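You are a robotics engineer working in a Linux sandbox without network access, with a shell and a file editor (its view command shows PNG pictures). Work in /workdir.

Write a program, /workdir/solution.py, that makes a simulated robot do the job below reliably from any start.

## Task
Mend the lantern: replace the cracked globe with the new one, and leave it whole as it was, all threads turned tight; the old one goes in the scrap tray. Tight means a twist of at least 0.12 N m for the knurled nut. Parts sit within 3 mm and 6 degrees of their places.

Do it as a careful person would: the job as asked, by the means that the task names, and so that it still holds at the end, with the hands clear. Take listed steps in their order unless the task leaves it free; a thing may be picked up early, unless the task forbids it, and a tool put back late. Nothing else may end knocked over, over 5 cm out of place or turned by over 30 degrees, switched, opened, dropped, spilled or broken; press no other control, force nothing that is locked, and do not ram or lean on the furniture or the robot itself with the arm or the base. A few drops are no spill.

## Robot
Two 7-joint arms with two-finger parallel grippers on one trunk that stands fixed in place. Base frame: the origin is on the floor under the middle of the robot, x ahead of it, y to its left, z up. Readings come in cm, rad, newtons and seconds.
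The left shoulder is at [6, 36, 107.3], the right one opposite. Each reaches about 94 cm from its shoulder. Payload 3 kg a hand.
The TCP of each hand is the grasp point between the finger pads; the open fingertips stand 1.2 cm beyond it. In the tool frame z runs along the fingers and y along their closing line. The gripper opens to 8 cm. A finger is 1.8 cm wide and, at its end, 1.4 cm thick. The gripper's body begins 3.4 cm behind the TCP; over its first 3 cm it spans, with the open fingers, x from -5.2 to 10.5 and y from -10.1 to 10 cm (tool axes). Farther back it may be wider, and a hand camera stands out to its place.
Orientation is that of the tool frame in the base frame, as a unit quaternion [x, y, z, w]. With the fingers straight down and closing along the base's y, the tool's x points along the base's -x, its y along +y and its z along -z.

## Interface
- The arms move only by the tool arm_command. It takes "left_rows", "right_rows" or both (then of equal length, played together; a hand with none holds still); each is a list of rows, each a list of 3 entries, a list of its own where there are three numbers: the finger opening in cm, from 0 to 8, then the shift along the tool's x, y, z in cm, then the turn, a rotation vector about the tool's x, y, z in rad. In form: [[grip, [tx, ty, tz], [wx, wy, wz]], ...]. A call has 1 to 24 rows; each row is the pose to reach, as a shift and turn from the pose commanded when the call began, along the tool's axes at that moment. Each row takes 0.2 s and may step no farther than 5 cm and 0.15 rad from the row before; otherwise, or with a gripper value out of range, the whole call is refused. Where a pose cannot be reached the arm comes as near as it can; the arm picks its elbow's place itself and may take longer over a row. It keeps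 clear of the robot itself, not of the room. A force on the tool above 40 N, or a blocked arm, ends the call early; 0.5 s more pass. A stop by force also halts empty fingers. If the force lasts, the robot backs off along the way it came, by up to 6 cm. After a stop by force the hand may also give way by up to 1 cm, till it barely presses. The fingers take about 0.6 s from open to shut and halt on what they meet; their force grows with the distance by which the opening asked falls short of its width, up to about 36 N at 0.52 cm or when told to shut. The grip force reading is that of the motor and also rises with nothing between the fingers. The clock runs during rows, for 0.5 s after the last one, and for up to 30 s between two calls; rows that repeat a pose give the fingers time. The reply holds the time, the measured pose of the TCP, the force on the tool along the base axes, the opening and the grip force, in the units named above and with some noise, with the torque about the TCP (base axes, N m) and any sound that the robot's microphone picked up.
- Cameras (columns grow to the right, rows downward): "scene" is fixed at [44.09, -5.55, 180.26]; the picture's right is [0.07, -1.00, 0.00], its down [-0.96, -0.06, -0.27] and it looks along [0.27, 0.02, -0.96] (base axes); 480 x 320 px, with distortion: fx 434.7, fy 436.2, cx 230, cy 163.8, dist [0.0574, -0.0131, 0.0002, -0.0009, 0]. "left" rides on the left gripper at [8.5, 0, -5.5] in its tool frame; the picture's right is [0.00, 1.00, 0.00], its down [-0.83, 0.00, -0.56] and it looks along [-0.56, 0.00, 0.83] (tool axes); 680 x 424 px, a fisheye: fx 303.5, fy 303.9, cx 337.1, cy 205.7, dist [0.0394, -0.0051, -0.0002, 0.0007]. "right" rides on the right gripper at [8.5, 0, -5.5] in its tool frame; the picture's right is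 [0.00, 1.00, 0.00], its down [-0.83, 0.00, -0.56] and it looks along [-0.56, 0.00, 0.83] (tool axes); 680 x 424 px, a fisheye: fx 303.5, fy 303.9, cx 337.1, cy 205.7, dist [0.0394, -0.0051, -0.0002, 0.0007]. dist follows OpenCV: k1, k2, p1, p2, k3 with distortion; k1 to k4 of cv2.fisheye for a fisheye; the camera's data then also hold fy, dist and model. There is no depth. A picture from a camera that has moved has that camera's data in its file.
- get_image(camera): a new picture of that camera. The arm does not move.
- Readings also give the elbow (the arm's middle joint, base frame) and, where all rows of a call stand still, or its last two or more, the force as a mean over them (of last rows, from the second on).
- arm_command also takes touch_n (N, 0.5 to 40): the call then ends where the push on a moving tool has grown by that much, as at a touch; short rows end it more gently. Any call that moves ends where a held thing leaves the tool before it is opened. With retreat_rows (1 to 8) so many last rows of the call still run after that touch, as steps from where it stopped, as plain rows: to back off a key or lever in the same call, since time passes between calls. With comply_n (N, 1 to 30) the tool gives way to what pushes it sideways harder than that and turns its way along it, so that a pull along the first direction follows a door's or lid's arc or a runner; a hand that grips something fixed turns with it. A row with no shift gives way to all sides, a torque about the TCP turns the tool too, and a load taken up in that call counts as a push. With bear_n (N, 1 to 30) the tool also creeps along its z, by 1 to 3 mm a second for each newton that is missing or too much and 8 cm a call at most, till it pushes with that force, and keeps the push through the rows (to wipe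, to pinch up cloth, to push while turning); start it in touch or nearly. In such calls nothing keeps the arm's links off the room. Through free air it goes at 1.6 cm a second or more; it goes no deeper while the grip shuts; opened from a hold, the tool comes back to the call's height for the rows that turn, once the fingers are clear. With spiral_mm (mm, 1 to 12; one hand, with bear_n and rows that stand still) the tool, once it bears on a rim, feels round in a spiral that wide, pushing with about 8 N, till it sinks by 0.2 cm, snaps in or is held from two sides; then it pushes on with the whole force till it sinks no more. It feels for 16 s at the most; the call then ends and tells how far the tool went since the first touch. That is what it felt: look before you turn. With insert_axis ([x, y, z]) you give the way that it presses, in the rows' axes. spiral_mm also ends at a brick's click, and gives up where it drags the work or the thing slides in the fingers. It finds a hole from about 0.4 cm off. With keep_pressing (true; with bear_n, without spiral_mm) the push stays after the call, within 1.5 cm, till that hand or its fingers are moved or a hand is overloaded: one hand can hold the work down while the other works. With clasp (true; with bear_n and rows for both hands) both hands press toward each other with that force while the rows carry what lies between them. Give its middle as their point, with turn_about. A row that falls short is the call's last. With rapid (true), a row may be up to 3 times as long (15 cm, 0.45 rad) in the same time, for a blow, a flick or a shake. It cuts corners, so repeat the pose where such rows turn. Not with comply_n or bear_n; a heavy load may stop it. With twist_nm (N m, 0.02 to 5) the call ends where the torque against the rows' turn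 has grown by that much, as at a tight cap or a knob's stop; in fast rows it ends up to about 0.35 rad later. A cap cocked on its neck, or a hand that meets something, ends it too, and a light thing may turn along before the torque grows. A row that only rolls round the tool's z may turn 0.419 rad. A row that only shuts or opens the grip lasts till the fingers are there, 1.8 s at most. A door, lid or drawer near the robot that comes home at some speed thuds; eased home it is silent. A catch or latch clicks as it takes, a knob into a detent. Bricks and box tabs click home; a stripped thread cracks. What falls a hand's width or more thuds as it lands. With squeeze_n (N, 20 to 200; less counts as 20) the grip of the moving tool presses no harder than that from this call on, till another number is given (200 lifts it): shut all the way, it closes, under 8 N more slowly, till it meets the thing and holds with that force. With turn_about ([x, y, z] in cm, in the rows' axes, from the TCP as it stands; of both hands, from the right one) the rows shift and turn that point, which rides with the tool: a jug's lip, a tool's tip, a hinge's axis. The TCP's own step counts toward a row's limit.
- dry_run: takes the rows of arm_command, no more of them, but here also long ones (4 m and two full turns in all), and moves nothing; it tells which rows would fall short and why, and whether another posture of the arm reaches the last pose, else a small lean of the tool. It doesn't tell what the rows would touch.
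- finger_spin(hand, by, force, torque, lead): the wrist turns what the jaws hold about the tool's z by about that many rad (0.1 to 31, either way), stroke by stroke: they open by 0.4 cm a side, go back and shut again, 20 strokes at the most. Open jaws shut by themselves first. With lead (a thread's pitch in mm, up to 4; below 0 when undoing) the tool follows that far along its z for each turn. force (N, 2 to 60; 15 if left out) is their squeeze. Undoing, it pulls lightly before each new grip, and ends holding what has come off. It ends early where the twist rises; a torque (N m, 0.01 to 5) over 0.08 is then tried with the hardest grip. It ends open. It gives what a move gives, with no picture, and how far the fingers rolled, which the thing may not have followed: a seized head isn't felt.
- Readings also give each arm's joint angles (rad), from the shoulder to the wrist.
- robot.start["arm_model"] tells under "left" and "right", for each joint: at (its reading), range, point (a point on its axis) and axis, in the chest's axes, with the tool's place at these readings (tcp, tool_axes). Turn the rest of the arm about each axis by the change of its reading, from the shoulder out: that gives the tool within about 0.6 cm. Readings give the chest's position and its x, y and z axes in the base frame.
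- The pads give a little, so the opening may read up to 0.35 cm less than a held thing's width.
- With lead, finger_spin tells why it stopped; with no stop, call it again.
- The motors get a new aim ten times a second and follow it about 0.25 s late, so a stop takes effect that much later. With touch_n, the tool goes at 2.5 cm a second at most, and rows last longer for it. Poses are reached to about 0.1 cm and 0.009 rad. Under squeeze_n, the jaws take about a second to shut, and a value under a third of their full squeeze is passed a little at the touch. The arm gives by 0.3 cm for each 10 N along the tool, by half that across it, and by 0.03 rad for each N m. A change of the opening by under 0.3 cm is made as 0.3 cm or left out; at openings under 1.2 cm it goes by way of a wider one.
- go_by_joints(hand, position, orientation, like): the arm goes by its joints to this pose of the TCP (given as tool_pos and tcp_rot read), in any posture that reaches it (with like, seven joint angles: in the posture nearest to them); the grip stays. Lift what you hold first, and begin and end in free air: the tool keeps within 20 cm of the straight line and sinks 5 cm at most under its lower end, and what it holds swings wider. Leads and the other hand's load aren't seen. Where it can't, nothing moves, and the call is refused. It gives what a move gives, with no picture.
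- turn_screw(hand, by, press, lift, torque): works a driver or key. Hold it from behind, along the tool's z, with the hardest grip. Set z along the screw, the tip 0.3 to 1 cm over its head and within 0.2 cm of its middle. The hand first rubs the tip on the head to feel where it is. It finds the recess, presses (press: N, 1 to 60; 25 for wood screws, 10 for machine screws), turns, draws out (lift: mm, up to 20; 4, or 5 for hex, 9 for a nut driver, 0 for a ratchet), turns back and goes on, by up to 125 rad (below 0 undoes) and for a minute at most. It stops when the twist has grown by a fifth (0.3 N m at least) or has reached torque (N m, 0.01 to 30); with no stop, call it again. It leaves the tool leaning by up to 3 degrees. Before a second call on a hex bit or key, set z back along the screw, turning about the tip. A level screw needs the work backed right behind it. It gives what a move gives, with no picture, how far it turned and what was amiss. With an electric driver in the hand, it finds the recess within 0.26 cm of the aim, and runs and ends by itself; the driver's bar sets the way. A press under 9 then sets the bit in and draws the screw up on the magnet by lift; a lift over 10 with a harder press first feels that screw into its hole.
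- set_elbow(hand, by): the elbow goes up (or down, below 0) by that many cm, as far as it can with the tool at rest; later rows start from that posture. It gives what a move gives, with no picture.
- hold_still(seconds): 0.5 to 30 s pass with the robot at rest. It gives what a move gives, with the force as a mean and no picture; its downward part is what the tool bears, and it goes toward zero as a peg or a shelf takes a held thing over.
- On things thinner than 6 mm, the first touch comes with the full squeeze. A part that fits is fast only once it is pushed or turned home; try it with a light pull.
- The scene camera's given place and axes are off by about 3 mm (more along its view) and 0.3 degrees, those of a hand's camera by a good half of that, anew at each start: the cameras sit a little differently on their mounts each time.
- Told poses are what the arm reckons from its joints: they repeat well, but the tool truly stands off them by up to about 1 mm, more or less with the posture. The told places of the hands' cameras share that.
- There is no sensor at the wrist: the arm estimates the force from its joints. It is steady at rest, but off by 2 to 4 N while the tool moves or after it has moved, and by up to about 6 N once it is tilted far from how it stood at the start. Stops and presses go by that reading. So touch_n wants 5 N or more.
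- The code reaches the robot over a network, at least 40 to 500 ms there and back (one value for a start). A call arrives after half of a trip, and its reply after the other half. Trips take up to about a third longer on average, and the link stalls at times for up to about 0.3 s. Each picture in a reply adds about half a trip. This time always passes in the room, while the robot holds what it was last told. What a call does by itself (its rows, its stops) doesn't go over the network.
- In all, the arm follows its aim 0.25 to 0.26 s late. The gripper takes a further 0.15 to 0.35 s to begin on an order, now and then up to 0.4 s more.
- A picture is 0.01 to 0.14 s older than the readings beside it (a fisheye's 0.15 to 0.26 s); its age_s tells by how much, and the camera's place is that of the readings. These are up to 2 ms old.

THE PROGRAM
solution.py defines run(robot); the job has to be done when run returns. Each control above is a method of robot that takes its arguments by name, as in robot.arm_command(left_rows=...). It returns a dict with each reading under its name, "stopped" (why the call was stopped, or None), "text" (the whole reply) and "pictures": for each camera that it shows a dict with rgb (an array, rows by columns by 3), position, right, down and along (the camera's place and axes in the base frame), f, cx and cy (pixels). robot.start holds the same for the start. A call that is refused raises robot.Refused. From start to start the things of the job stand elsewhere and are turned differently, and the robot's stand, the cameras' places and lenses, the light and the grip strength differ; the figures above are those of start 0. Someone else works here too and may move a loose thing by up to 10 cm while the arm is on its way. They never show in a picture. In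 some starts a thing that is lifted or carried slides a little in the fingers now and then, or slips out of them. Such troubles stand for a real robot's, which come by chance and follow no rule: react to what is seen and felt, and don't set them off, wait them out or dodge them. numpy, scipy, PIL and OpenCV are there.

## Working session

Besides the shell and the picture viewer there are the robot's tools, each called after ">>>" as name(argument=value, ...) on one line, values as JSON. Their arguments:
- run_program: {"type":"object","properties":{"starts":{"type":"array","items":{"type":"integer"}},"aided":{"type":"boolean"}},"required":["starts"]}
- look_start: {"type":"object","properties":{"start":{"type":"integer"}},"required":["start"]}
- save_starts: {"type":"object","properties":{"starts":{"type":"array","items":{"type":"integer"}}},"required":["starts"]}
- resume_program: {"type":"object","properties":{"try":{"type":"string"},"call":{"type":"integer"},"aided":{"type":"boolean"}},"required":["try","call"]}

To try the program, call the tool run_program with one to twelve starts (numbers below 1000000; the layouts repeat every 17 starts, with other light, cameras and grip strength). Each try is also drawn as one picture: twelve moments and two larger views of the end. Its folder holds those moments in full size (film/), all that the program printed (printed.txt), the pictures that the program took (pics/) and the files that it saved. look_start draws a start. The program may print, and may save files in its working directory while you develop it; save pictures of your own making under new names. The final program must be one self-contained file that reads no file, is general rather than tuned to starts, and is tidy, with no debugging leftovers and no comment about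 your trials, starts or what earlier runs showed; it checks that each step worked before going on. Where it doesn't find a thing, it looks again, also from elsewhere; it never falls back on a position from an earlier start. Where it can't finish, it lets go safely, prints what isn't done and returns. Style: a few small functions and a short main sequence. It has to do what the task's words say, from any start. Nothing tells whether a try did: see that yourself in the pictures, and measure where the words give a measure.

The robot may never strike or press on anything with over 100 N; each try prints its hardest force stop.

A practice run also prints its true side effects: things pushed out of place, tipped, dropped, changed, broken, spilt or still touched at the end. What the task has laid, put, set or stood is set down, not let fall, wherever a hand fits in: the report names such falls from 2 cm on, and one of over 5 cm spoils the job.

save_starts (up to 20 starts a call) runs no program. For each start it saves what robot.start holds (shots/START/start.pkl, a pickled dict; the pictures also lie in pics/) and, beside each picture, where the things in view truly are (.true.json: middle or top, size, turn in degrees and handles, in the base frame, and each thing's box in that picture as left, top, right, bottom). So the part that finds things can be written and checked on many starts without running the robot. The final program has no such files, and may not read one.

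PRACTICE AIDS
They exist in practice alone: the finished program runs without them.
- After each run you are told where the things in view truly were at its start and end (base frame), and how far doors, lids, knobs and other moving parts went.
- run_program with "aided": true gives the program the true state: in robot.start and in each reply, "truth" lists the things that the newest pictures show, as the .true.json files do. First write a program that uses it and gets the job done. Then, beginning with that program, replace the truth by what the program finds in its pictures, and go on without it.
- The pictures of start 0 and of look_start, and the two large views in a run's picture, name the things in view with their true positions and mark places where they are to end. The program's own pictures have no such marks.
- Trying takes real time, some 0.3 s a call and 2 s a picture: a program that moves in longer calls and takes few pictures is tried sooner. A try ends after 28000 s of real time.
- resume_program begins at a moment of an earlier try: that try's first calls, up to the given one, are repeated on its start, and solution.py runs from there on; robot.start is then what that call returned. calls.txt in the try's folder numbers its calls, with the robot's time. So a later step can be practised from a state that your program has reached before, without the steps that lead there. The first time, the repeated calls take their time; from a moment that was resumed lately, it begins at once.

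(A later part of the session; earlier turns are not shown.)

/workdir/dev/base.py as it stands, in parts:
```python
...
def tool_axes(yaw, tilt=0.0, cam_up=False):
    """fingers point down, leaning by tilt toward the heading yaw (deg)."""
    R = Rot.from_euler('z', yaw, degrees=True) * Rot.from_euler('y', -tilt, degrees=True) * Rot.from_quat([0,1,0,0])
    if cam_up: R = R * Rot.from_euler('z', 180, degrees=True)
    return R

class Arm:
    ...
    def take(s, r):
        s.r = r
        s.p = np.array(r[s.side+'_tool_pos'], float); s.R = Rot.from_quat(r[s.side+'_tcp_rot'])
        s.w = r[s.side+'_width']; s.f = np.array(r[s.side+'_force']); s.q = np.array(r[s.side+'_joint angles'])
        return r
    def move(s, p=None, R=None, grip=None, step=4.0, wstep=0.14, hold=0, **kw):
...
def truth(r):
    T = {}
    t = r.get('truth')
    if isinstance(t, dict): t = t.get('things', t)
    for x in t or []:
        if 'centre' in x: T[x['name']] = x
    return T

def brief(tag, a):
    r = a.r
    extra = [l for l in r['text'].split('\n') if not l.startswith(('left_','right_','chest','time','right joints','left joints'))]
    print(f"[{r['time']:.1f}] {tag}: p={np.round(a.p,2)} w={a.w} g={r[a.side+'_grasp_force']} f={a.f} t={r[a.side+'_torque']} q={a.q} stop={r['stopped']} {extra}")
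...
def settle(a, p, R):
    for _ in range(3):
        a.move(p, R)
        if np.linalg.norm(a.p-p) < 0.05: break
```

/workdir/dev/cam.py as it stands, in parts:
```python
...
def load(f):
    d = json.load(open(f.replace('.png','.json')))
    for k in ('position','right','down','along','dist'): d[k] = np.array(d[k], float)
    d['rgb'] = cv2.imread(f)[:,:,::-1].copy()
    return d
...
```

```bash
cd /workdir; cat runs/008_start1/printed.txt
```

```text
[5.1] grip: p=[ 73.   -14.03  95.23] w=2.42 g=33.6 f=[ 0.4 -0.3 -2.6] t=[-0.12, 0.14, -0.08] q=[ 0.211  0.602  0.133  1.517 -0.087  1.03   0.367] stop=None []
(-90.0, [73.0, -14.0, 94.7], -90.0, -90.0, [68.4, -14.0, 81.2])
0 0.274 [-0.18, 0.21, -0.22] [ 1.8  1.  -0.7] (-85.0, [73.0, -14.0, 94.7], -90.0, -90.0, [68.4, -14.0, 81.2])
1 0.18 [0.01, 0.06, -0.21] [ 0.   0.5 -0.2] (-79.0, [73.0, -14.0, 94.7], -90.0, -90.0, [68.4, -14.0, 81.2])
2 0.084 [-0.18, 0.0, -0.18] [-0.5  2.  -0.6] (-73.0, [73.0, -14.0, 94.7], -90.0, -90.0, [68.4, -14.0, 81.2])
3 -0.009 [-0.26, 0.11, -0.1] [0.8 3.  0.4] (-67.0, [73.0, -14.0, 94.7], -90.0, -90.0, [68.4, -14.0, 81.2])
4 -0.106 [0.06, 0.08, -0.08] [ 0.2 -1.1 -0.5] (-61.0, [73.0, -14.0, 94.7], -90.0, -90.0, [68.4, -14.0, 81.2])
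5 -0.201 [0.04, 0.09, -0.08] [ 0.2 -0.1  0.7] (-56.0, [73.0, -14.0, 94.7], -90.0, -90.0, [68.4, -14.0, 81.2])
6 -0.29 [-0.16, -0.01, -0.09] [-0.4  2.   0.6] (-50.0, [73.0, -14.0, 94.7], -90.0, -90.0, [68.4, -14.0, 81.2])
7 -0.391 [-0.06, 0.05, -0.03] [0.  0.5 1.3] (-44.0, [73.0, -14.0, 94.7], -90.0, -90.0, [68.4, -14.0, 81.2])
8 -0.478 [-0.42, 0.15, -0.06] [ 0.7  2.6 -1.2] (-39.0, [73.0, -14.0, 94.7], -90.0, -90.0, [68.4, -14.0, 81.2])
9 -0.576 [-0.22, 0.21, -0.07] [0.8 1.4 0.3] (-33.0, [73.0, -14.0, 94.7], -90.0, -90.0, [68.4, -14.0, 81.2])
0 -0.483 [-0.36, 0.04, -0.07] [0.  1.4 0.4] (-38.0, [73.0, -14.0, 94.7], -90.0, -90.0, [68.4, -14.0, 81.2])
1 -0.387 [-0.14, 0.07, -0.06] [0.3 1.1 0.5] (-44.0, [73.0, -14.0, 94.7], -90.0, -90.0, [68.4, -14.0, 81.2])
2 -0.297 [-0.1, 0.04, -0.06] [ 0.2 -0.6 -2.7] (-50.0, [73.0, -14.0, 94.7], -90.0, -90.0, [68.4, -14.0, 81.2])
3 -0.202 [-0.26, 0.1, -0.11] [0.1 1.4 0.6] (-56.0, [73.0, -14.0, 94.7], -90.0, -90.0, [68.4, -14.0, 81.2])
4 -0.106 [-0.33, 0.12, -0.08] [-0.2  1.4 -1. ] (-61.0, [73.0, -14.0, 94.7], -90.0, -90.0, [68.4, -14.0, 81.2])
5 -0.017 [-0.34, 0.33, -0.07] [ 2.1  2.2 -1.3] (-67.0, [73.0, -14.0, 94.7], -90.0, -90.0, [68.4, -14.0, 81.2])
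6 0.073 [-0.25, -0.16, 0.05] [-2.1  1.3 -0.4] (-72.0, [73.0, -14.0, 94.7], -90.0, -90.0, [68.4, -14.0, 81.2])
7 0.169 [-0.1, 0.07, 0.05] [0.2 0.1 0.1] (-78.0, [73.0, -14.0, 94.7], -90.0, -90.0, [68.4, -14.0, 81.2])
8 0.265 [-0.31, 0.16, 0.18] [0.8 2.8 0.3] (-84.0, [73.0, -14.0, 94.7], -90.0, -90.0, [68.4, -14.0, 81.2])
9 0.358 [-0.1, 0.05, 0.04] [0.6 0.  0.8] (-90.0, [73.0, -14.0, 94.7], -90.0, -90.0, [68.4, -14.0, 81.2])
10 0.452 [-0.13, 0.08, 0.02] [0.3 1.1 0.2] (-90.0, [73.0, -14.0, 94.7], -90.0, -90.0, [68.4, -14.0, 81.2])
11 0.548 [-0.33, 0.05, 0.0] [-2.4  0.3 -0.3] (-90.0, [73.0, -14.0, 94.7], -90.0, -90.0, [68.4, -14.0, 81.2])
12 0.635 [0.05, 0.14, 0.12] [1.9 1.3 0. ] (-92.0, [73.0, -13.9, 94.7], -92.0, -92.0, [68.4, -13.7, 81.2])
13 0.733 [-0.1, 0.08, 0.14] [ 3.4 -0.2 -3.1] (-96.0, [73.1, -14.0, 94.7], -96.0, -96.0, [68.6, -13.6, 81.2])
14 0.829 [-0.22, 0.1, 0.18] [ 1.3  0.9 -1.9] (-99.0, [73.0, -14.0, 94.7], -99.0, -99.0, [68.5, -13.3, 81.2])
15 0.923 [-0.19, -0.15, 0.15] [-1.   1.5  0.3] (-99.0, [73.0, -14.0, 94.7], -99.0, -99.0, [68.5, -13.3, 81.2])
loosened -0.019 (-43.0, [73.0, -13.9, 94.7], -99.0, -99.0, [68.5, -13.3, 81.2])
[74.5] spin 0.08: p=[ 72.95 -14.05  95.24] w=3.83 g=0.1 f=[ 0.2  0.6 -1.6] t=[-0.17, 0.08, -0.09] q=[ 0.173  0.6    0.18   1.525 -0.119  1.023  0.   ] stop=the twist at the wrist rose to the torque asked for ['fingers rolled: 0.559', 'strokes: 2', 'stopped: the twist at the wrist rose to the torque asked for']
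(-80.0, [73.0, -14.0, 94.7], -99.0, -99.0, [68.5, -13.3, 81.2])
loosened -0.583 (-22.0, [73.0, -13.9, 94.7], -99.0, -98.0, [68.5, -13.3, 81.2])
[96.8] spin 0.12: p=[ 73.06 -14.01  95.35] w=3.81 g=0.0 f=[0.6 2.7 0. ] t=[-0.31, 0.07, -0.06] q=[ 0.255  0.6    0.077  1.511 -0.045  1.033  0.531] stop=the twist at the wrist rose to the torque asked for ['fingers rolled: 1.117', 'strokes: 3', 'stopped: the twist at the wrist rose to the torque asked for']
(-86.0, [73.0, -13.9, 94.7], -98.0, -98.0, [68.5, -13.3, 81.2])
loosened -0.586 (-28.0, [73.0, -13.7, 94.7], -95.0, -95.0, [68.5, -13.3, 81.2])
[117.9] spin 0.16: p=[ 73.05 -13.79  95.34] w=3.81 g=0.0 f=[-0.3  1.8  0.4] t=[-0.25, 0.03, -0.04] q=[ 0.286  0.599  0.044  1.513 -0.031  1.028  0.67 ] stop=the twist at the wrist rose to the torque asked for ['fingers rolled: 1.1', 'strokes: 3', 'stopped: the twist at the wrist rose to the torque asked for']
(-95.0, [73.0, -13.7, 94.7], -95.0, -95.0, [68.5, -13.3, 81.2])
loosened -0.583 (-49.0, [73.0, -13.5, 94.7], -55.0, -54.0, [69.4, -16.2, 81.2])
[139.8] spin 0.2: p=[ 72.97 -13.65  95.34] w=3.83 g=0.0 f=[-0.9  1.  -1.3] t=[-0.07, -0.06, -0.11] q=[ 0.136  0.611  0.234  1.513 -0.154  1.033 -0.414] stop=the twist at the wrist rose to the torque asked for ['fingers rolled: 0.035', 'strokes: 2', 'stopped: the twist at the wrist rose to the torque asked for']
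(-54.0, [73.0, -13.5, 94.7], -55.0, -54.0, [69.4, -16.2, 81.2])
loosened -0.585 (3.0, [73.0, -13.5, 94.7], -55.0, -54.0, [69.4, -16.2, 81.2])
[157.9] spin 0.3: p=[ 73.05 -13.51  95.25] w=3.85 g=0.0 f=[-0.1  0.7  1.5] t=[-0.08, 0.03, -0.12] q=[ 0.384  0.607 -0.077  1.504  0.054  1.035  1.295] stop=None ['fingers rolled: 2.007', 'strokes: 2']
(-54.0, [73.1, -13.5, 94.7], -55.0, -54.0, [69.4, -16.1, 81.2])
```

```bash
cd /workdir; cat > dev/e8.py <<'E'
def run(robot):
    a = Arm(robot, 'right'); U=np.array([0,0,1.])
    T = truth(robot.start); L = np.array(T['knurled nut']['centre'])
    def yaws():
        T = truth(robot.get_image(camera='right'))
        k = T.get('gas lantern valve knob')
        return (T['knurled nut']['yaw'], T['knurled nut']['centre'], T['cracked globe']['yaw'], T.get('gas lantern',{}).get('yaw'), k and k['centre'])
    def roll(d, pre=0, **kw):
        n = max(1,int(np.ceil(abs(d)/kw.pop('st',0.4))))
        rows=[[a.grip,[0,0,0],[0,0,0]]]*pre+[[a.grip,[0,0,0],[0,0,d*k/n]] for k in range(1,n+1)]
        a.take(robot.arm_command(right_rows=rows, **kw))
    R0 = tool_axes(0)
    a.move(L+6*U, R0, grip=4.5)
    for bear, tw in ((6,0.17),(6,None),(10,0.2),(10,0.3),(10,None),(15,0.25),(15,None)):
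        c = np.array(truth(robot.get_image(camera='right'))['knurled nut']['centre'])
        a.move(grip=4); settle(a, c+0.6*U, R0); a.move(grip=0); brief('grip', a); print(yaws())
        roll(-0.8, pre=6, st=0.05, bear_n=bear); brief('loosen %g'%bear, a); print(yaws())
        a.move(grip=4); settle(a, c+0.6*U, a.R); a.move(grip=0)
        kw = {} if tw is None else dict(twist_nm=tw)
        roll(1.2, pre=6, st=0.07, bear_n=bear, **kw); brief('tighten %g %s'%(bear,tw), a); print(yaws())
E
cat dev/base.py dev/e8.py > solution.py
```

```text
(no output)
```

>>> run_program(starts=[1,2], aided=true)

```text
start 1: the program ran to its end; ended at 190 s after 109 calls; force stops 0; side effects: lantern nut is still touched; picture: runs/009_start1/film.png
truly, at the start (base frame, cm): new globe middle [74.3, 1.4, 77.7], turned -31.0 degrees; lantern hood middle [73.0, -14.0, 91.6], turned -90.0 degrees; knurled nut middle [73.0, -14.0, 94.7], turned -90.0 degrees; cracked globe middle [73.0, -14.0, 86.6], turned -90.0 degrees; scrap tray top [73.0, 22.0, 74.4], turned -90.0 degrees; gas lantern valve knob middle [68.4, -14.0, 81.2], turned to 0.0 degrees (shut 0.0, open 180.0); gas lantern middle [73.0, -14.0, 84.2], turned -90.0 degrees; scrap tray middle [73.0, 22.0, 75.7], turned -90.0 degrees
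truly, at the end (base frame, cm): new globe middle [74.3, 1.4, 77.7], turned -31.0 degrees; lantern hood middle [73.1, -13.7, 91.6], turned -91.0 degrees; knurled nut middle [73.1, -13.7, 94.7], turned -91.0 degrees; cracked globe middle [73.1, -13.7, 86.6], turned -91.0 degrees; scrap tray top [73.0, 22.0, 74.4], turned -90.0 degrees; gas lantern valve knob middle [68.5, -13.6, 81.2], turned to 0.0 degrees (shut 0.0, open 180.0); gas lantern middle [73.1, -13.7, 84.2], turned -91.0 degrees; gas lantern leaflet middle [97.5, 5.8, 87.3], turned -110.0 degrees; scrap tray middle [73.0, 22.0, 75.7], turned -90.0 degrees
truly, parts that move: gas lantern valve knob turns from 0 (shut) to 180 (open) degrees: 0 at the start, 0 to 0 on the way, 0 at the end
d pose is now the measured one ['stopped in row 23 (right hand): the torque grew by the amount asked; the commanded pose is now the measured one']
(-91.0, [73.0, -13.8, 94.7], -91.0, -91.0, [68.5, -13.7, 81.2])
[115.0] grip: p=[ 73.05 -13.86  95.31] w=2.42 g=32.9 f=[-0.3 -1.8  1. ] t=[-0.07, -0.02, -0.05] q=[ 0.234  0.602  0.105  1.513 -0.068  1.03   0.356] stop=None []
(-91.0, [73.0, -13.8, 94.7], -91.0, -91.0, [68.5, -13.7, 81.2])
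[121.2] loosen 10: p=[ 73.09 -13.81  95.29] w=2.4 g=33.1 f=[-0.2 -1.9 10.7] t=[-0.14, 0.21, -0.07] q=[ 0.133  0.611  0.236  1.515 -0.161  1.028 -0.389] stop=None []
(-59.0, [73.1, -13.8, 94.7], -91.0, -91.0, [68.5, -13.7, 81.2])
[135.2] tighten 10 None: p=[ 73.07 -13.85  95.06] w=2.42 g=32.9 f=[ 0.9 -1.   8.3] t=[-0.1, 0.06, 0.13] q=[ 0.295  0.595  0.031  1.532 -0.024  0.998  0.728] stop=None []
(-91.0, [73.1, -13.8, 94.7], -91.0, -91.0, [68.5, -13.7, 81.2])
[144.3] grip: p=[ 73.07 -13.82  95.3 ] w=2.42 g=33.1 f=[-0.9  1.   0.7] t=[-0.3, -0.01, -0.03] q=[ 0.241  0.599  0.098  1.518 -0.066  1.019  0.354] stop=None []
(-91.0, [73.1, -13.8, 94.7], -91.0, -91.0, [68.5, -13.7, 81.2])
[150.4] loosen 15: p=[ 73.15 -13.71  95.  ] w=2.4 g=32.9 f=[-4.2  1.  13.5] t=[-0.06, -0.01, 0.02] q=[ 0.136  0.616  0.23   1.517 -0.159  1.016 -0.386] stop=None []
(-61.0, [73.1, -13.8, 94.7], -91.0, -91.0, [68.5, -13.7, 81.2])
[161.6] tighten 15 0.25: p=[ 73.13 -13.76  95.34] w=2.4 g=32.4 f=[-2.5  0.7 -0.5] t=[0.02, -0.17, -0.11] q=[ 0.183  0.597  0.169  1.531 -0.115  1.002 -0.056] stop=stopped in row 12 (right hand): the torque grew by the amount asked; the commanded pose is now the measured one ['stopped in row 12 (right hand): the torque grew by the amount asked; the commanded pose is now the measured one']
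(-79.0, [73.1, -13.7, 94.7], -91.0, -91.0, [68.5, -13.7, 81.2])
[170.3] grip: p=[ 73.05 -13.78  95.26] w=2.42 g=32.9 f=[-0.3 -0.6 -1.6] t=[-0.16, 0.08, -0.09] q=[ 0.241  0.602  0.098  1.515 -0.059  1.023  0.353] stop=None []
(-79.0, [73.1, -13.7, 94.7], -91.0, -91.0, [68.5, -13.6, 81.2])
[176.5] loosen 15: p=[ 73.12 -13.75  95.17] w=2.42 g=33.2 f=[-3.1 -3.6 14.2] t=[0.01, -0.05, -0.12] q=[ 0.136  0.613  0.229  1.515 -0.152  1.021 -0.389] stop=None []
(-34.0, [73.1, -13.7, 94.7], -91.0, -91.0, [68.5, -13.7, 81.2])
[188.6] tighten 15 None: p=[ 73.17 -13.8   95.1 ] w=2.42 g=33.2 f=[-0.9 -3.4 14.6] t=[-0.36, -0.07, 0.09] q=[ 0.3    0.599  0.024  1.527 -0.017  1.     0.724] stop=None []
(-91.0, [73.1, -13.7, 94.7], -91.0, -91.0, [68.5, -13.6, 81.2])

start 2: the program ran to its end; ended at 189 s after 112 calls; force stops 0; side effects: lantern nut is still touched; picture: runs/009_start2/film.png
truly, at the start (base frame, cm): new globe middle [72.2, 2.1, 77.7], turned 175.0 degrees; lantern hood middle [73.0, -14.0, 91.6], turned -90.0 degrees; knurled nut middle [73.0, -14.0, 94.7], turned -90.0 degrees; cracked globe middle [73.0, -14.0, 86.6], turned -90.0 degrees; scrap tray top [73.0, 22.0, 74.4], turned -90.0 degrees; gas lantern valve knob middle [68.4, -14.0, 81.2], turned to 0.0 degrees (shut 0.0, open 180.0); gas lantern middle [73.0, -14.0, 84.2], turned -90.0 degrees
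truly, at the end (base frame, cm): new globe middle [72.2, 2.1, 77.7], turned 175.0 degrees; lantern hood middle [73.2, -14.0, 91.6], turned -90.0 degrees; knurled nut middle [73.1, -14.0, 94.7], turned -90.0 degrees; cracked globe middle [73.1, -14.0, 86.6], turned -90.0 degrees; scrap tray top [73.0, 22.0, 74.4], turned -90.0 degrees; gas lantern valve knob middle [68.6, -14.0, 81.2], turned to 0.0 degrees (shut 0.0, open 180.0); gas lantern middle [73.1, -14.0, 84.2], turned -90.0 degrees; gas lantern leaflet middle [102.4, -7.4, 87.3], turned -102.0 degrees; scrap tray middle [73.0, 22.0, 75.7], turned -90.0 degrees
truly, parts that move: gas lantern valve knob turns from 0 (shut) to 180 (open) degrees: 0 at the start, 0 to 0 on the way, 0 at the end
nded pose is now the measured one ['stopped in row 23 (right hand): the torque grew by the amount asked; the commanded pose is now the measured one']
(-90.0, [73.0, -14.0, 94.7], -90.0, -90.0, [68.5, -14.0, 81.2])
[116.4] grip: p=[ 72.98 -13.96  95.22] w=2.42 g=39.2 f=[ 1.   1.2 -0.9] t=[-0.18, 0.03, -0.1] q=[ 0.232  0.599  0.106  1.52  -0.07   1.023  0.361] stop=None []
(-90.0, [73.0, -14.0, 94.7], -90.0, -90.0, [68.5, -14.0, 81.2])
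[122.3] loosen 10: p=[ 73.04 -13.93  95.09] w=2.38 g=38.4 f=[-0.5  0.3 10.5] t=[0.01, -0.12, -0.13] q=[ 0.124  0.611  0.241  1.522 -0.155  1.018 -0.389] stop=None []
(-60.0, [73.0, -14.0, 94.7], -90.0, -90.0, [68.5, -14.0, 81.2])
[135.4] tighten 10 None: p=[ 73.11 -13.99  94.95] w=2.42 g=38.9 f=[-0.3 -2.9  7.5] t=[-0.02, -0.05, 0.05] q=[ 0.288  0.599  0.035  1.529 -0.021  1.004  0.73 ] stop=None []
(-90.0, [73.0, -14.0, 94.7], -90.0, -90.0, [68.5, -14.0, 81.2])
[143.8] grip: p=[ 73.07 -13.99  95.3 ] w=2.42 g=39.0 f=[ 0.1  1.6 -0.7] t=[-0.15, -0.02, -0.11] q=[ 0.234  0.602  0.103  1.513 -0.061  1.03   0.351] stop=None []
(-90.0, [73.0, -14.0, 94.7], -90.0, -90.0, [68.5, -14.0, 81.2])
[149.7] loosen 15: p=[ 73.12 -13.92  94.97] w=2.38 g=38.6 f=[-2.  -0.4 14.7] t=[0.01, -0.05, -0.06] q=[ 0.127  0.616  0.237  1.518 -0.152  1.018 -0.4  ] stop=None []
(-61.0, [73.1, -14.0, 94.7], -90.0, -90.0, [68.5, -14.0, 81.2])
[160.8] tighten 15 0.25: p=[ 73.   -14.01  95.18] w=2.38 g=38.7 f=[-1.5 -2.2  0.7] t=[0.03, -0.02, -0.06] q=[ 0.164  0.595  0.188  1.541 -0.119  0.995 -0.136] stop=stopped in row 11 (right hand): the torque grew by the amount asked; the commanded pose is now the measured one ['stopped in row 11 (right hand): the torque grew by the amount asked; the commanded pose is now the measured one']
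(-73.0, [73.1, -14.0, 94.7], -90.0, -90.0, [68.5, -14.0, 81.2])
[169.0] grip: p=[ 73.02 -13.97  95.27] w=2.38 g=38.6 f=[0.9 1.4 0.4] t=[0.1, 0.01, -0.04] q=[ 0.237  0.6    0.099  1.515 -0.061  1.03   0.353] stop=None []
(-73.0, [73.1, -14.0, 94.7], -90.0, -90.0, [68.5, -14.0, 81.2])
[174.9] loosen 15: p=[ 73.1  -13.98  95.2 ] w=2.38 g=38.4 f=[-4.9 -0.7 13.8] t=[-0.17, 0.05, -0.03] q=[ 0.129  0.611  0.232  1.517 -0.15   1.023 -0.396] stop=None []
(-30.0, [73.1, -14.0, 94.7], -90.0, -90.0, [68.6, -14.0, 81.2])
[188.0] tighten 15 None: p=[ 73.14 -13.96  95.08] w=2.42 g=39.2 f=[-0.1 -1.5 12.9] t=[-0.2, 0.07, 0.18] q=[ 0.298  0.599  0.024  1.525 -0.021  1.007  0.724] stop=None []
(-90.0, [73.1, -14.0, 94.7], -90.0, -90.0, [68.6, -14.0, 81.2])
```

```bash
cd /workdir; for d in runs/009* runs/010*; do cut -c1-330 $d/printed.txt | sed -E 's/q=\[[^]]* ([^ ]+) *\]/q7=\1/; s/ \[".*//'; done
```

```text
[7.3] grip: p=[ 73.   -14.03  95.31] w=2.42 g=32.9 f=[ 1.6 -1.3 -0.6] t=[0.02, 0.15, -0.01] q7=0.367 stop=None []
(-90.0, [73.0, -14.0, 94.7], -90.0, -90.0, [68.4, -14.0, 81.2])
[13.4] loosen 6: p=[ 73.06 -13.96  95.31] w=2.4 g=33.2 f=[0.1 1.1 6.6] t=[-0.19, 0.13, -0.01] q7=-0.382 stop=None []
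(-59.0, [73.0, -14.0, 94.7], -90.0, -90.0, [68.4, -14.0, 81.2])
[24.2] tighten 6 0.17: p=[ 73.04 -14.02  95.24] w=2.4 g=32.5 f=[ 2.1 -0.4 -0.7] t=[-0.05, 0.17, -0.02] q7=-0.162 stop=stopped in row 11 (right hand): the torque grew by the amount asked; the commanded pose is now the measured one ['stopped in row 11 (right hand): the torque grew by the 
(-72.0, [73.0, -14.0, 94.7], -90.0, -90.0, [68.4, -14.0, 81.2])
[32.9] grip: p=[ 73.   -14.04  95.26] w=2.4 g=34.0 f=[-0.3 -0.9  0.4] t=[0.09, 0.08, -0.01] q7=0.361 stop=None []
(-72.0, [73.0, -14.0, 94.7], -90.0, -90.0, [68.4, -14.0, 81.2])
[38.9] loosen 6: p=[ 73.01 -14.02  95.26] w=2.4 g=33.2 f=[-4.   0.5  4.9] t=[-0.15, 0.02, -0.11] q7=-0.389 stop=None []
(-27.0, [73.0, -14.0, 94.7], -90.0, -90.0, [68.4, -14.0, 81.2])
[52.8] tighten 6 None: p=[ 73.06 -13.94  95.19] w=2.42 g=32.8 f=[-0.2  1.5  6.1] t=[-0.17, 0.26, 0.21] q7=0.726 stop=None []
(-92.0, [73.0, -13.9, 94.7], -92.0, -92.0, [68.4, -13.7, 81.2])
[61.6] grip: p=[ 72.99 -13.93  95.37] w=2.42 g=32.8 f=[-2.2  1.3 -0.3] t=[-0.15, -0.25, -0.11] q7=0.363 stop=None []
(-92.0, [73.0, -13.9, 94.7], -92.0, -92.0, [68.4, -13.7, 81.2])
[67.7] loosen 10: p=[ 73.04 -13.9   95.32] w=2.38 g=33.3 f=[-3.   2.2  9.4] t=[-0.12, -0.09, -0.12] q7=-0.391 stop=None []
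(-59.0, [73.0, -13.9, 94.7], -91.0, -91.0, [68.4, -13.7, 81.2])
[79.1] tighten 10 0.2: p=[ 73.04 -13.89  95.24] w=2.4 g=33.2 f=[-1.2  1.1  2.5] t=[-0.15, -0.09, -0.16] q7=-0.037 stop=stopped in row 13 (right hand): the torque grew by the amount asked; the commanded pose is now the measured one ['stopped in row 13 (right hand): the torque grew by the
(-80.0, [73.0, -13.9, 94.7], -92.0, -92.0, [68.4, -13.7, 81.2])
[87.8] grip: p=[ 73.03 -13.93  95.3 ] w=2.4 g=33.1 f=[ 0.7 -1.  -1.1] t=[-0.09, 0.17, -0.1] q7=0.36 stop=None []
(-80.0, [73.0, -13.8, 94.7], -91.0, -92.0, [68.4, -13.7, 81.2])
[93.8] loosen 10: p=[ 73.05 -13.89  95.32] w=2.4 g=32.5 f=[-3.7 -1.6  9.2] t=[-0.22, 0.12, -0.03] q7=-0.391 stop=None []
(-33.0, [73.0, -13.8, 94.7], -91.0, -91.0, [68.5, -13.7, 81.2])
[107.7] tighten 10 0.3: p=[ 73.03 -13.91  95.33] w=2.4 g=32.4 f=[0.5 1.7 2.1] t=[-0.17, 0.0, -0.1] q7=0.639 stop=stopped in row 23 (right hand): the torque grew by the amount asked; the commanded pose is now the measured one ['stopped in row 23 (right hand): the torque grew by the amou
(-91.0, [73.0, -13.8, 94.7], -91.0, -91.0, [68.5, -13.7, 81.2])
[115.0] grip: p=[ 73.05 -13.86  95.31] w=2.42 g=32.9 f=[-0.3 -1.8  1. ] t=[-0.07, -0.02, -0.05] q7=0.356 stop=None []
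(-91.0, [73.0, -13.8, 94.7], -91.0, -91.0, [68.5, -13.7, 81.2])
[121.2] loosen 10: p=[ 73.09 -13.81  95.29] w=2.4 g=33.1 f=[-0.2 -1.9 10.7] t=[-0.14, 0.21, -0.07] q7=-0.389 stop=None []
(-59.0, [73.1, -13.8, 94.7], -91.0, -91.0, [68.5, -13.7, 81.2])
[135.2] tighten 10 None: p=[ 73.07 -13.85  95.06] w=2.42 g=32.9 f=[ 0.9 -1.   8.3] t=[-0.1, 0.06, 0.13] q7=0.728 stop=None []
(-91.0, [73.1, -13.8, 94.7], -91.0, -91.0, [68.5, -13.7, 81.2])
[144.3] grip: p=[ 73.07 -13.82  95.3 ] w=2.42 g=33.1 f=[-0.9  1.   0.7] t=[-0.3, -0.01, -0.03] q7=0.354 stop=None []
(-91.0, [73.1, -13.8, 94.7], -91.0, -91.0, [68.5, -13.7, 81.2])
[150.4] loosen 15: p=[ 73.15 -13.71  95.  ] w=2.4 g=32.9 f=[-4.2  1.  13.5] t=[-0.06, -0.01, 0.02] q7=-0.386 stop=None []
(-61.0, [73.1, -13.8, 94.7], -91.0, -91.0, [68.5, -13.7, 81.2])
[161.6] tighten 15 0.25: p=[ 73.13 -13.76  95.34] w=2.4 g=32.4 f=[-2.5  0.7 -0.5] t=[0.02, -0.17, -0.11] q7=-0.056 stop=stopped in row 12 (right hand): the torque grew by the amount asked; the commanded pose is now the measured one ['stopped in row 12 (right hand): the torque grew by th
(-79.0, [73.1, -13.7, 94.7], -91.0, -91.0, [68.5, -13.7, 81.2])
[170.3] grip: p=[ 73.05 -13.78  95.26] w=2.42 g=32.9 f=[-0.3 -0.6 -1.6] t=[-0.16, 0.08, -0.09] q7=0.353 stop=None []
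(-79.0, [73.1, -13.7, 94.7], -91.0, -91.0, [68.5, -13.6, 81.2])
[176.5] loosen 15: p=[ 73.12 -13.75  95.17] w=2.42 g=33.2 f=[-3.1 -3.6 14.2] t=[0.01, -0.05, -0.12] q7=-0.389 stop=None []
(-34.0, [73.1, -13.7, 94.7], -91.0, -91.0, [68.5, -13.7, 81.2])
[188.6] tighten 15 None: p=[ 73.17 -13.8   95.1 ] w=2.42 g=33.2 f=[-0.9 -3.4 14.6] t=[-0.36, -0.07, 0.09] q7=0.724 stop=None []
(-91.0, [73.1, -13.7, 94.7], -91.0, -91.0, [68.5, -13.6, 81.2])
[9.4] grip: p=[ 73.05 -13.99  95.3 ] w=2.42 g=38.8 f=[-0.6  0.6 -0.5] t=[-0.09, -0.1, -0.04] q7=0.367 stop=None []
(-90.0, [73.0, -14.0, 94.7], -90.0, -90.0, [68.4, -14.0, 81.2])
[15.3] loosen 6: p=[ 73.06 -13.94  95.24] w=2.38 g=38.5 f=[-3.1 -2.   8.3] t=[-0.08, -0.03, -0.08] q7=-0.38 stop=None []
(-59.0, [73.0, -14.0, 94.7], -90.0, -90.0, [68.4, -14.0, 81.2])
[26.4] tighten 6 0.17: p=[ 73.03 -13.99  95.26] w=2.38 g=39.1 f=[0.8 1.2 0.5] t=[-0.04, 0.08, -0.15] q7=-0.127 stop=stopped in row 11 (right hand): the torque grew by the amount asked; the commanded pose is now the measured one ['stopped in row 11 (right hand): the torque grew by the am
(-74.0, [73.0, -14.0, 94.7], -90.0, -90.0, [68.5, -14.0, 81.2])
[34.7] grip: p=[ 72.92 -13.99  95.32] w=2.38 g=38.9 f=[ 0.5 -0.3 -0.2] t=[-0.03, -0.03, -0.01] q7=0.367 stop=None []
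(-74.0, [73.0, -14.0, 94.7], -90.0, -90.0, [68.5, -14.0, 81.2])
[40.6] loosen 6: p=[ 72.95 -14.04  95.33] w=2.38 g=38.7 f=[-2.   0.9  5.2] t=[-0.22, 0.0, -0.1] q7=-0.382 stop=None []
(-29.0, [73.0, -14.0, 94.7], -90.0, -90.0, [68.5, -14.0, 81.2])
[53.7] tighten 6 None: p=[ 73.06 -13.98  95.38] w=2.4 g=39.1 f=[ 1.4 -0.9  5.7] t=[-0.11, 0.04, 0.11] q7=0.73 stop=None []
(-90.0, [73.0, -14.0, 94.7], -90.0, -90.0, [68.5, -14.0, 81.2])
[61.3] grip: p=[ 73.01 -13.96  95.29] w=2.42 g=38.6 f=[ 0.4 -0.1 -1. ] t=[-0.11, -0.05, -0.08] q7=0.36 stop=None []
(-90.0, [73.0, -14.0, 94.7], -90.0, -90.0, [68.5, -14.0, 81.2])
[67.2] loosen 10: p=[ 73.07 -13.96  95.13] w=2.38 g=38.6 f=[ 0.1  2.  10.5] t=[-0.03, 0.01, 0.0] q7=-0.391 stop=None []
(-60.0, [73.0, -14.0, 94.7], -90.0, -90.0, [68.5, -14.0, 81.2])
[80.2] tighten 10 0.2: p=[ 72.98 -14.01  95.24] w=2.4 g=38.7 f=[ 1.3  0.  -0.2] t=[-0.24, 0.17, -0.16] q7=0.175 stop=stopped in row 17 (right hand): the torque grew by the amount asked; the commanded pose is now the measured one ['stopped in row 17 (right hand): the torque grew by the 
(-90.0, [73.0, -14.0, 94.7], -90.0, -90.0, [68.5, -14.0, 81.2])
[88.0] grip: p=[ 72.98 -13.97  95.29] w=2.42 g=39.2 f=[ 0.4 -0.5  0. ] t=[-0.08, 0.06, -0.03] q7=0.353 stop=None []
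(-90.0, [73.0, -14.0, 94.7], -90.0, -90.0, [68.5, -14.0, 81.2])
[93.9] loosen 10: p=[ 73.02 -13.98  95.16] w=2.38 g=38.7 f=[-0.3 -0.6 10. ] t=[-0.06, 0.11, -0.11] q7=-0.391 stop=None []
(-60.0, [73.1, -14.0, 94.7], -90.0, -90.0, [68.5, -14.0, 81.2])
[108.5] tighten 10 0.3: p=[ 73.07 -13.99  94.96] w=2.38 g=39.4 f=[1.2 0.4 0. ] t=[-0.2, 0.01, -0.1] q7=0.604 stop=stopped in row 23 (right hand): the torque grew by the amount asked; the commanded pose is now the measured one ['stopped in row 23 (right hand): the torque grew by the amo
(-90.0, [73.0, -14.0, 94.7], -90.0, -90.0, [68.5, -14.0, 81.2])
[116.4] grip: p=[ 72.98 -13.96  95.22] w=2.42 g=39.2 f=[ 1.   1.2 -0.9] t=[-0.18, 0.03, -0.1] q7=0.361 stop=None []
(-90.0, [73.0, -14.0, 94.7], -90.0, -90.0, [68.5, -14.0, 81.2])
[122.3] loosen 10: p=[ 73.04 -13.93  95.09] w=2.38 g=38.4 f=[-0.5  0.3 10.5] t=[0.01, -0.12, -0.13] q7=-0.389 stop=None []
(-60.0, [73.0, -14.0, 94.7], -90.0, -90.0, [68.5, -14.0, 81.2])
[135.4] tighten 10 None: p=[ 73.11 -13.99  94.95] w=2.42 g=38.9 f=[-0.3 -2.9  7.5] t=[-0.02, -0.05, 0.05] q7=0.73 stop=None []
(-90.0, [73.0, -14.0, 94.7], -90.0, -90.0, [68.5, -14.0, 81.2])
[143.8] grip: p=[ 73.07 -13.99  95.3 ] w=2.42 g=39.0 f=[ 0.1  1.6 -0.7] t=[-0.15, -0.02, -0.11] q7=0.351 stop=None []
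(-90.0, [73.0, -14.0, 94.7], -90.0, -90.0, [68.5, -14.0, 81.2])
[149.7] loosen 15: p=[ 73.12 -13.92  94.97] w=2.38 g=38.6 f=[-2.  -0.4 14.7] t=[0.01, -0.05, -0.06] q7=-0.4 stop=None []
(-61.0, [73.1, -14.0, 94.7], -90.0, -90.0, [68.5, -14.0, 81.2])
[160.8] tighten 15 0.25: p=[ 73.   -14.01  95.18] w=2.38 g=38.7 f=[-1.5 -2.2  0.7] t=[0.03, -0.02, -0.06] q7=-0.136 stop=stopped in row 11 (right hand): the torque grew by the amount asked; the commanded pose is now the measured one ['stopped in row 11 (right hand): the torque grew by t
(-73.0, [73.1, -14.0, 94.7], -90.0, -90.0, [68.5, -14.0, 81.2])
[169.0] grip: p=[ 73.02 -13.97  95.27] w=2.38 g=38.6 f=[0.9 1.4 0.4] t=[0.1, 0.01, -0.04] q7=0.353 stop=None []
(-73.0, [73.1, -14.0, 94.7], -90.0, -90.0, [68.5, -14.0, 81.2])
[174.9] loosen 15: p=[ 73.1  -13.98  95.2 ] w=2.38 g=38.4 f=[-4.9 -0.7 13.8] t=[-0.17, 0.05, -0.03] q7=-0.396 stop=None []
(-30.0, [73.1, -14.0, 94.7], -90.0, -90.0, [68.6, -14.0, 81.2])
[188.0] tighten 15 None: p=[ 73.14 -13.96  95.08] w=2.42 g=39.2 f=[-0.1 -1.5 12.9] t=[-0.2, 0.07, 0.18] q7=0.724 stop=None []
(-90.0, [73.1, -14.0, 94.7], -90.0, -90.0, [68.6, -14.0, 81.2])cut: 'runs/010*/printed.txt': No such file or directory
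```

```bash
cd /workdir; cat > /tmp/a.py <<'E'
import sys; sys.path.insert(0,'dev')
from cam import *
fs=['runs/002_start0/pics/017_right.png','runs/006_start0/pics/113_right.png','runs/006_start0/pics/122_right.png','runs/006_start0/pics/168_right.png','shots/13/pics/000_right.png']
rows=[]
for f in fs:
    c=load(f); im=cv2.GaussianBlur(c['rgb'].astype(np.float32),(0,0),0.8); r,g,b=im[...,0],im[...,1],im[...,2]
    s=r+g+b+30
    cues=[(b-r)/s*400+160,((g+b)/2-r)/s*700+160,((r+g)/2-b)/s*600]
    rows.append(np.hstack([cv2.rotate(np.clip(x,0,255).astype(np.uint8),cv2.ROTATE_180) for x in cues]))
cv2.imwrite('/tmp/m.png',cv2.resize(np.vstack(rows),None,fx=0.9,fy=0.9))
E
python3 /tmp/a.py
```

```text
(no output)
```

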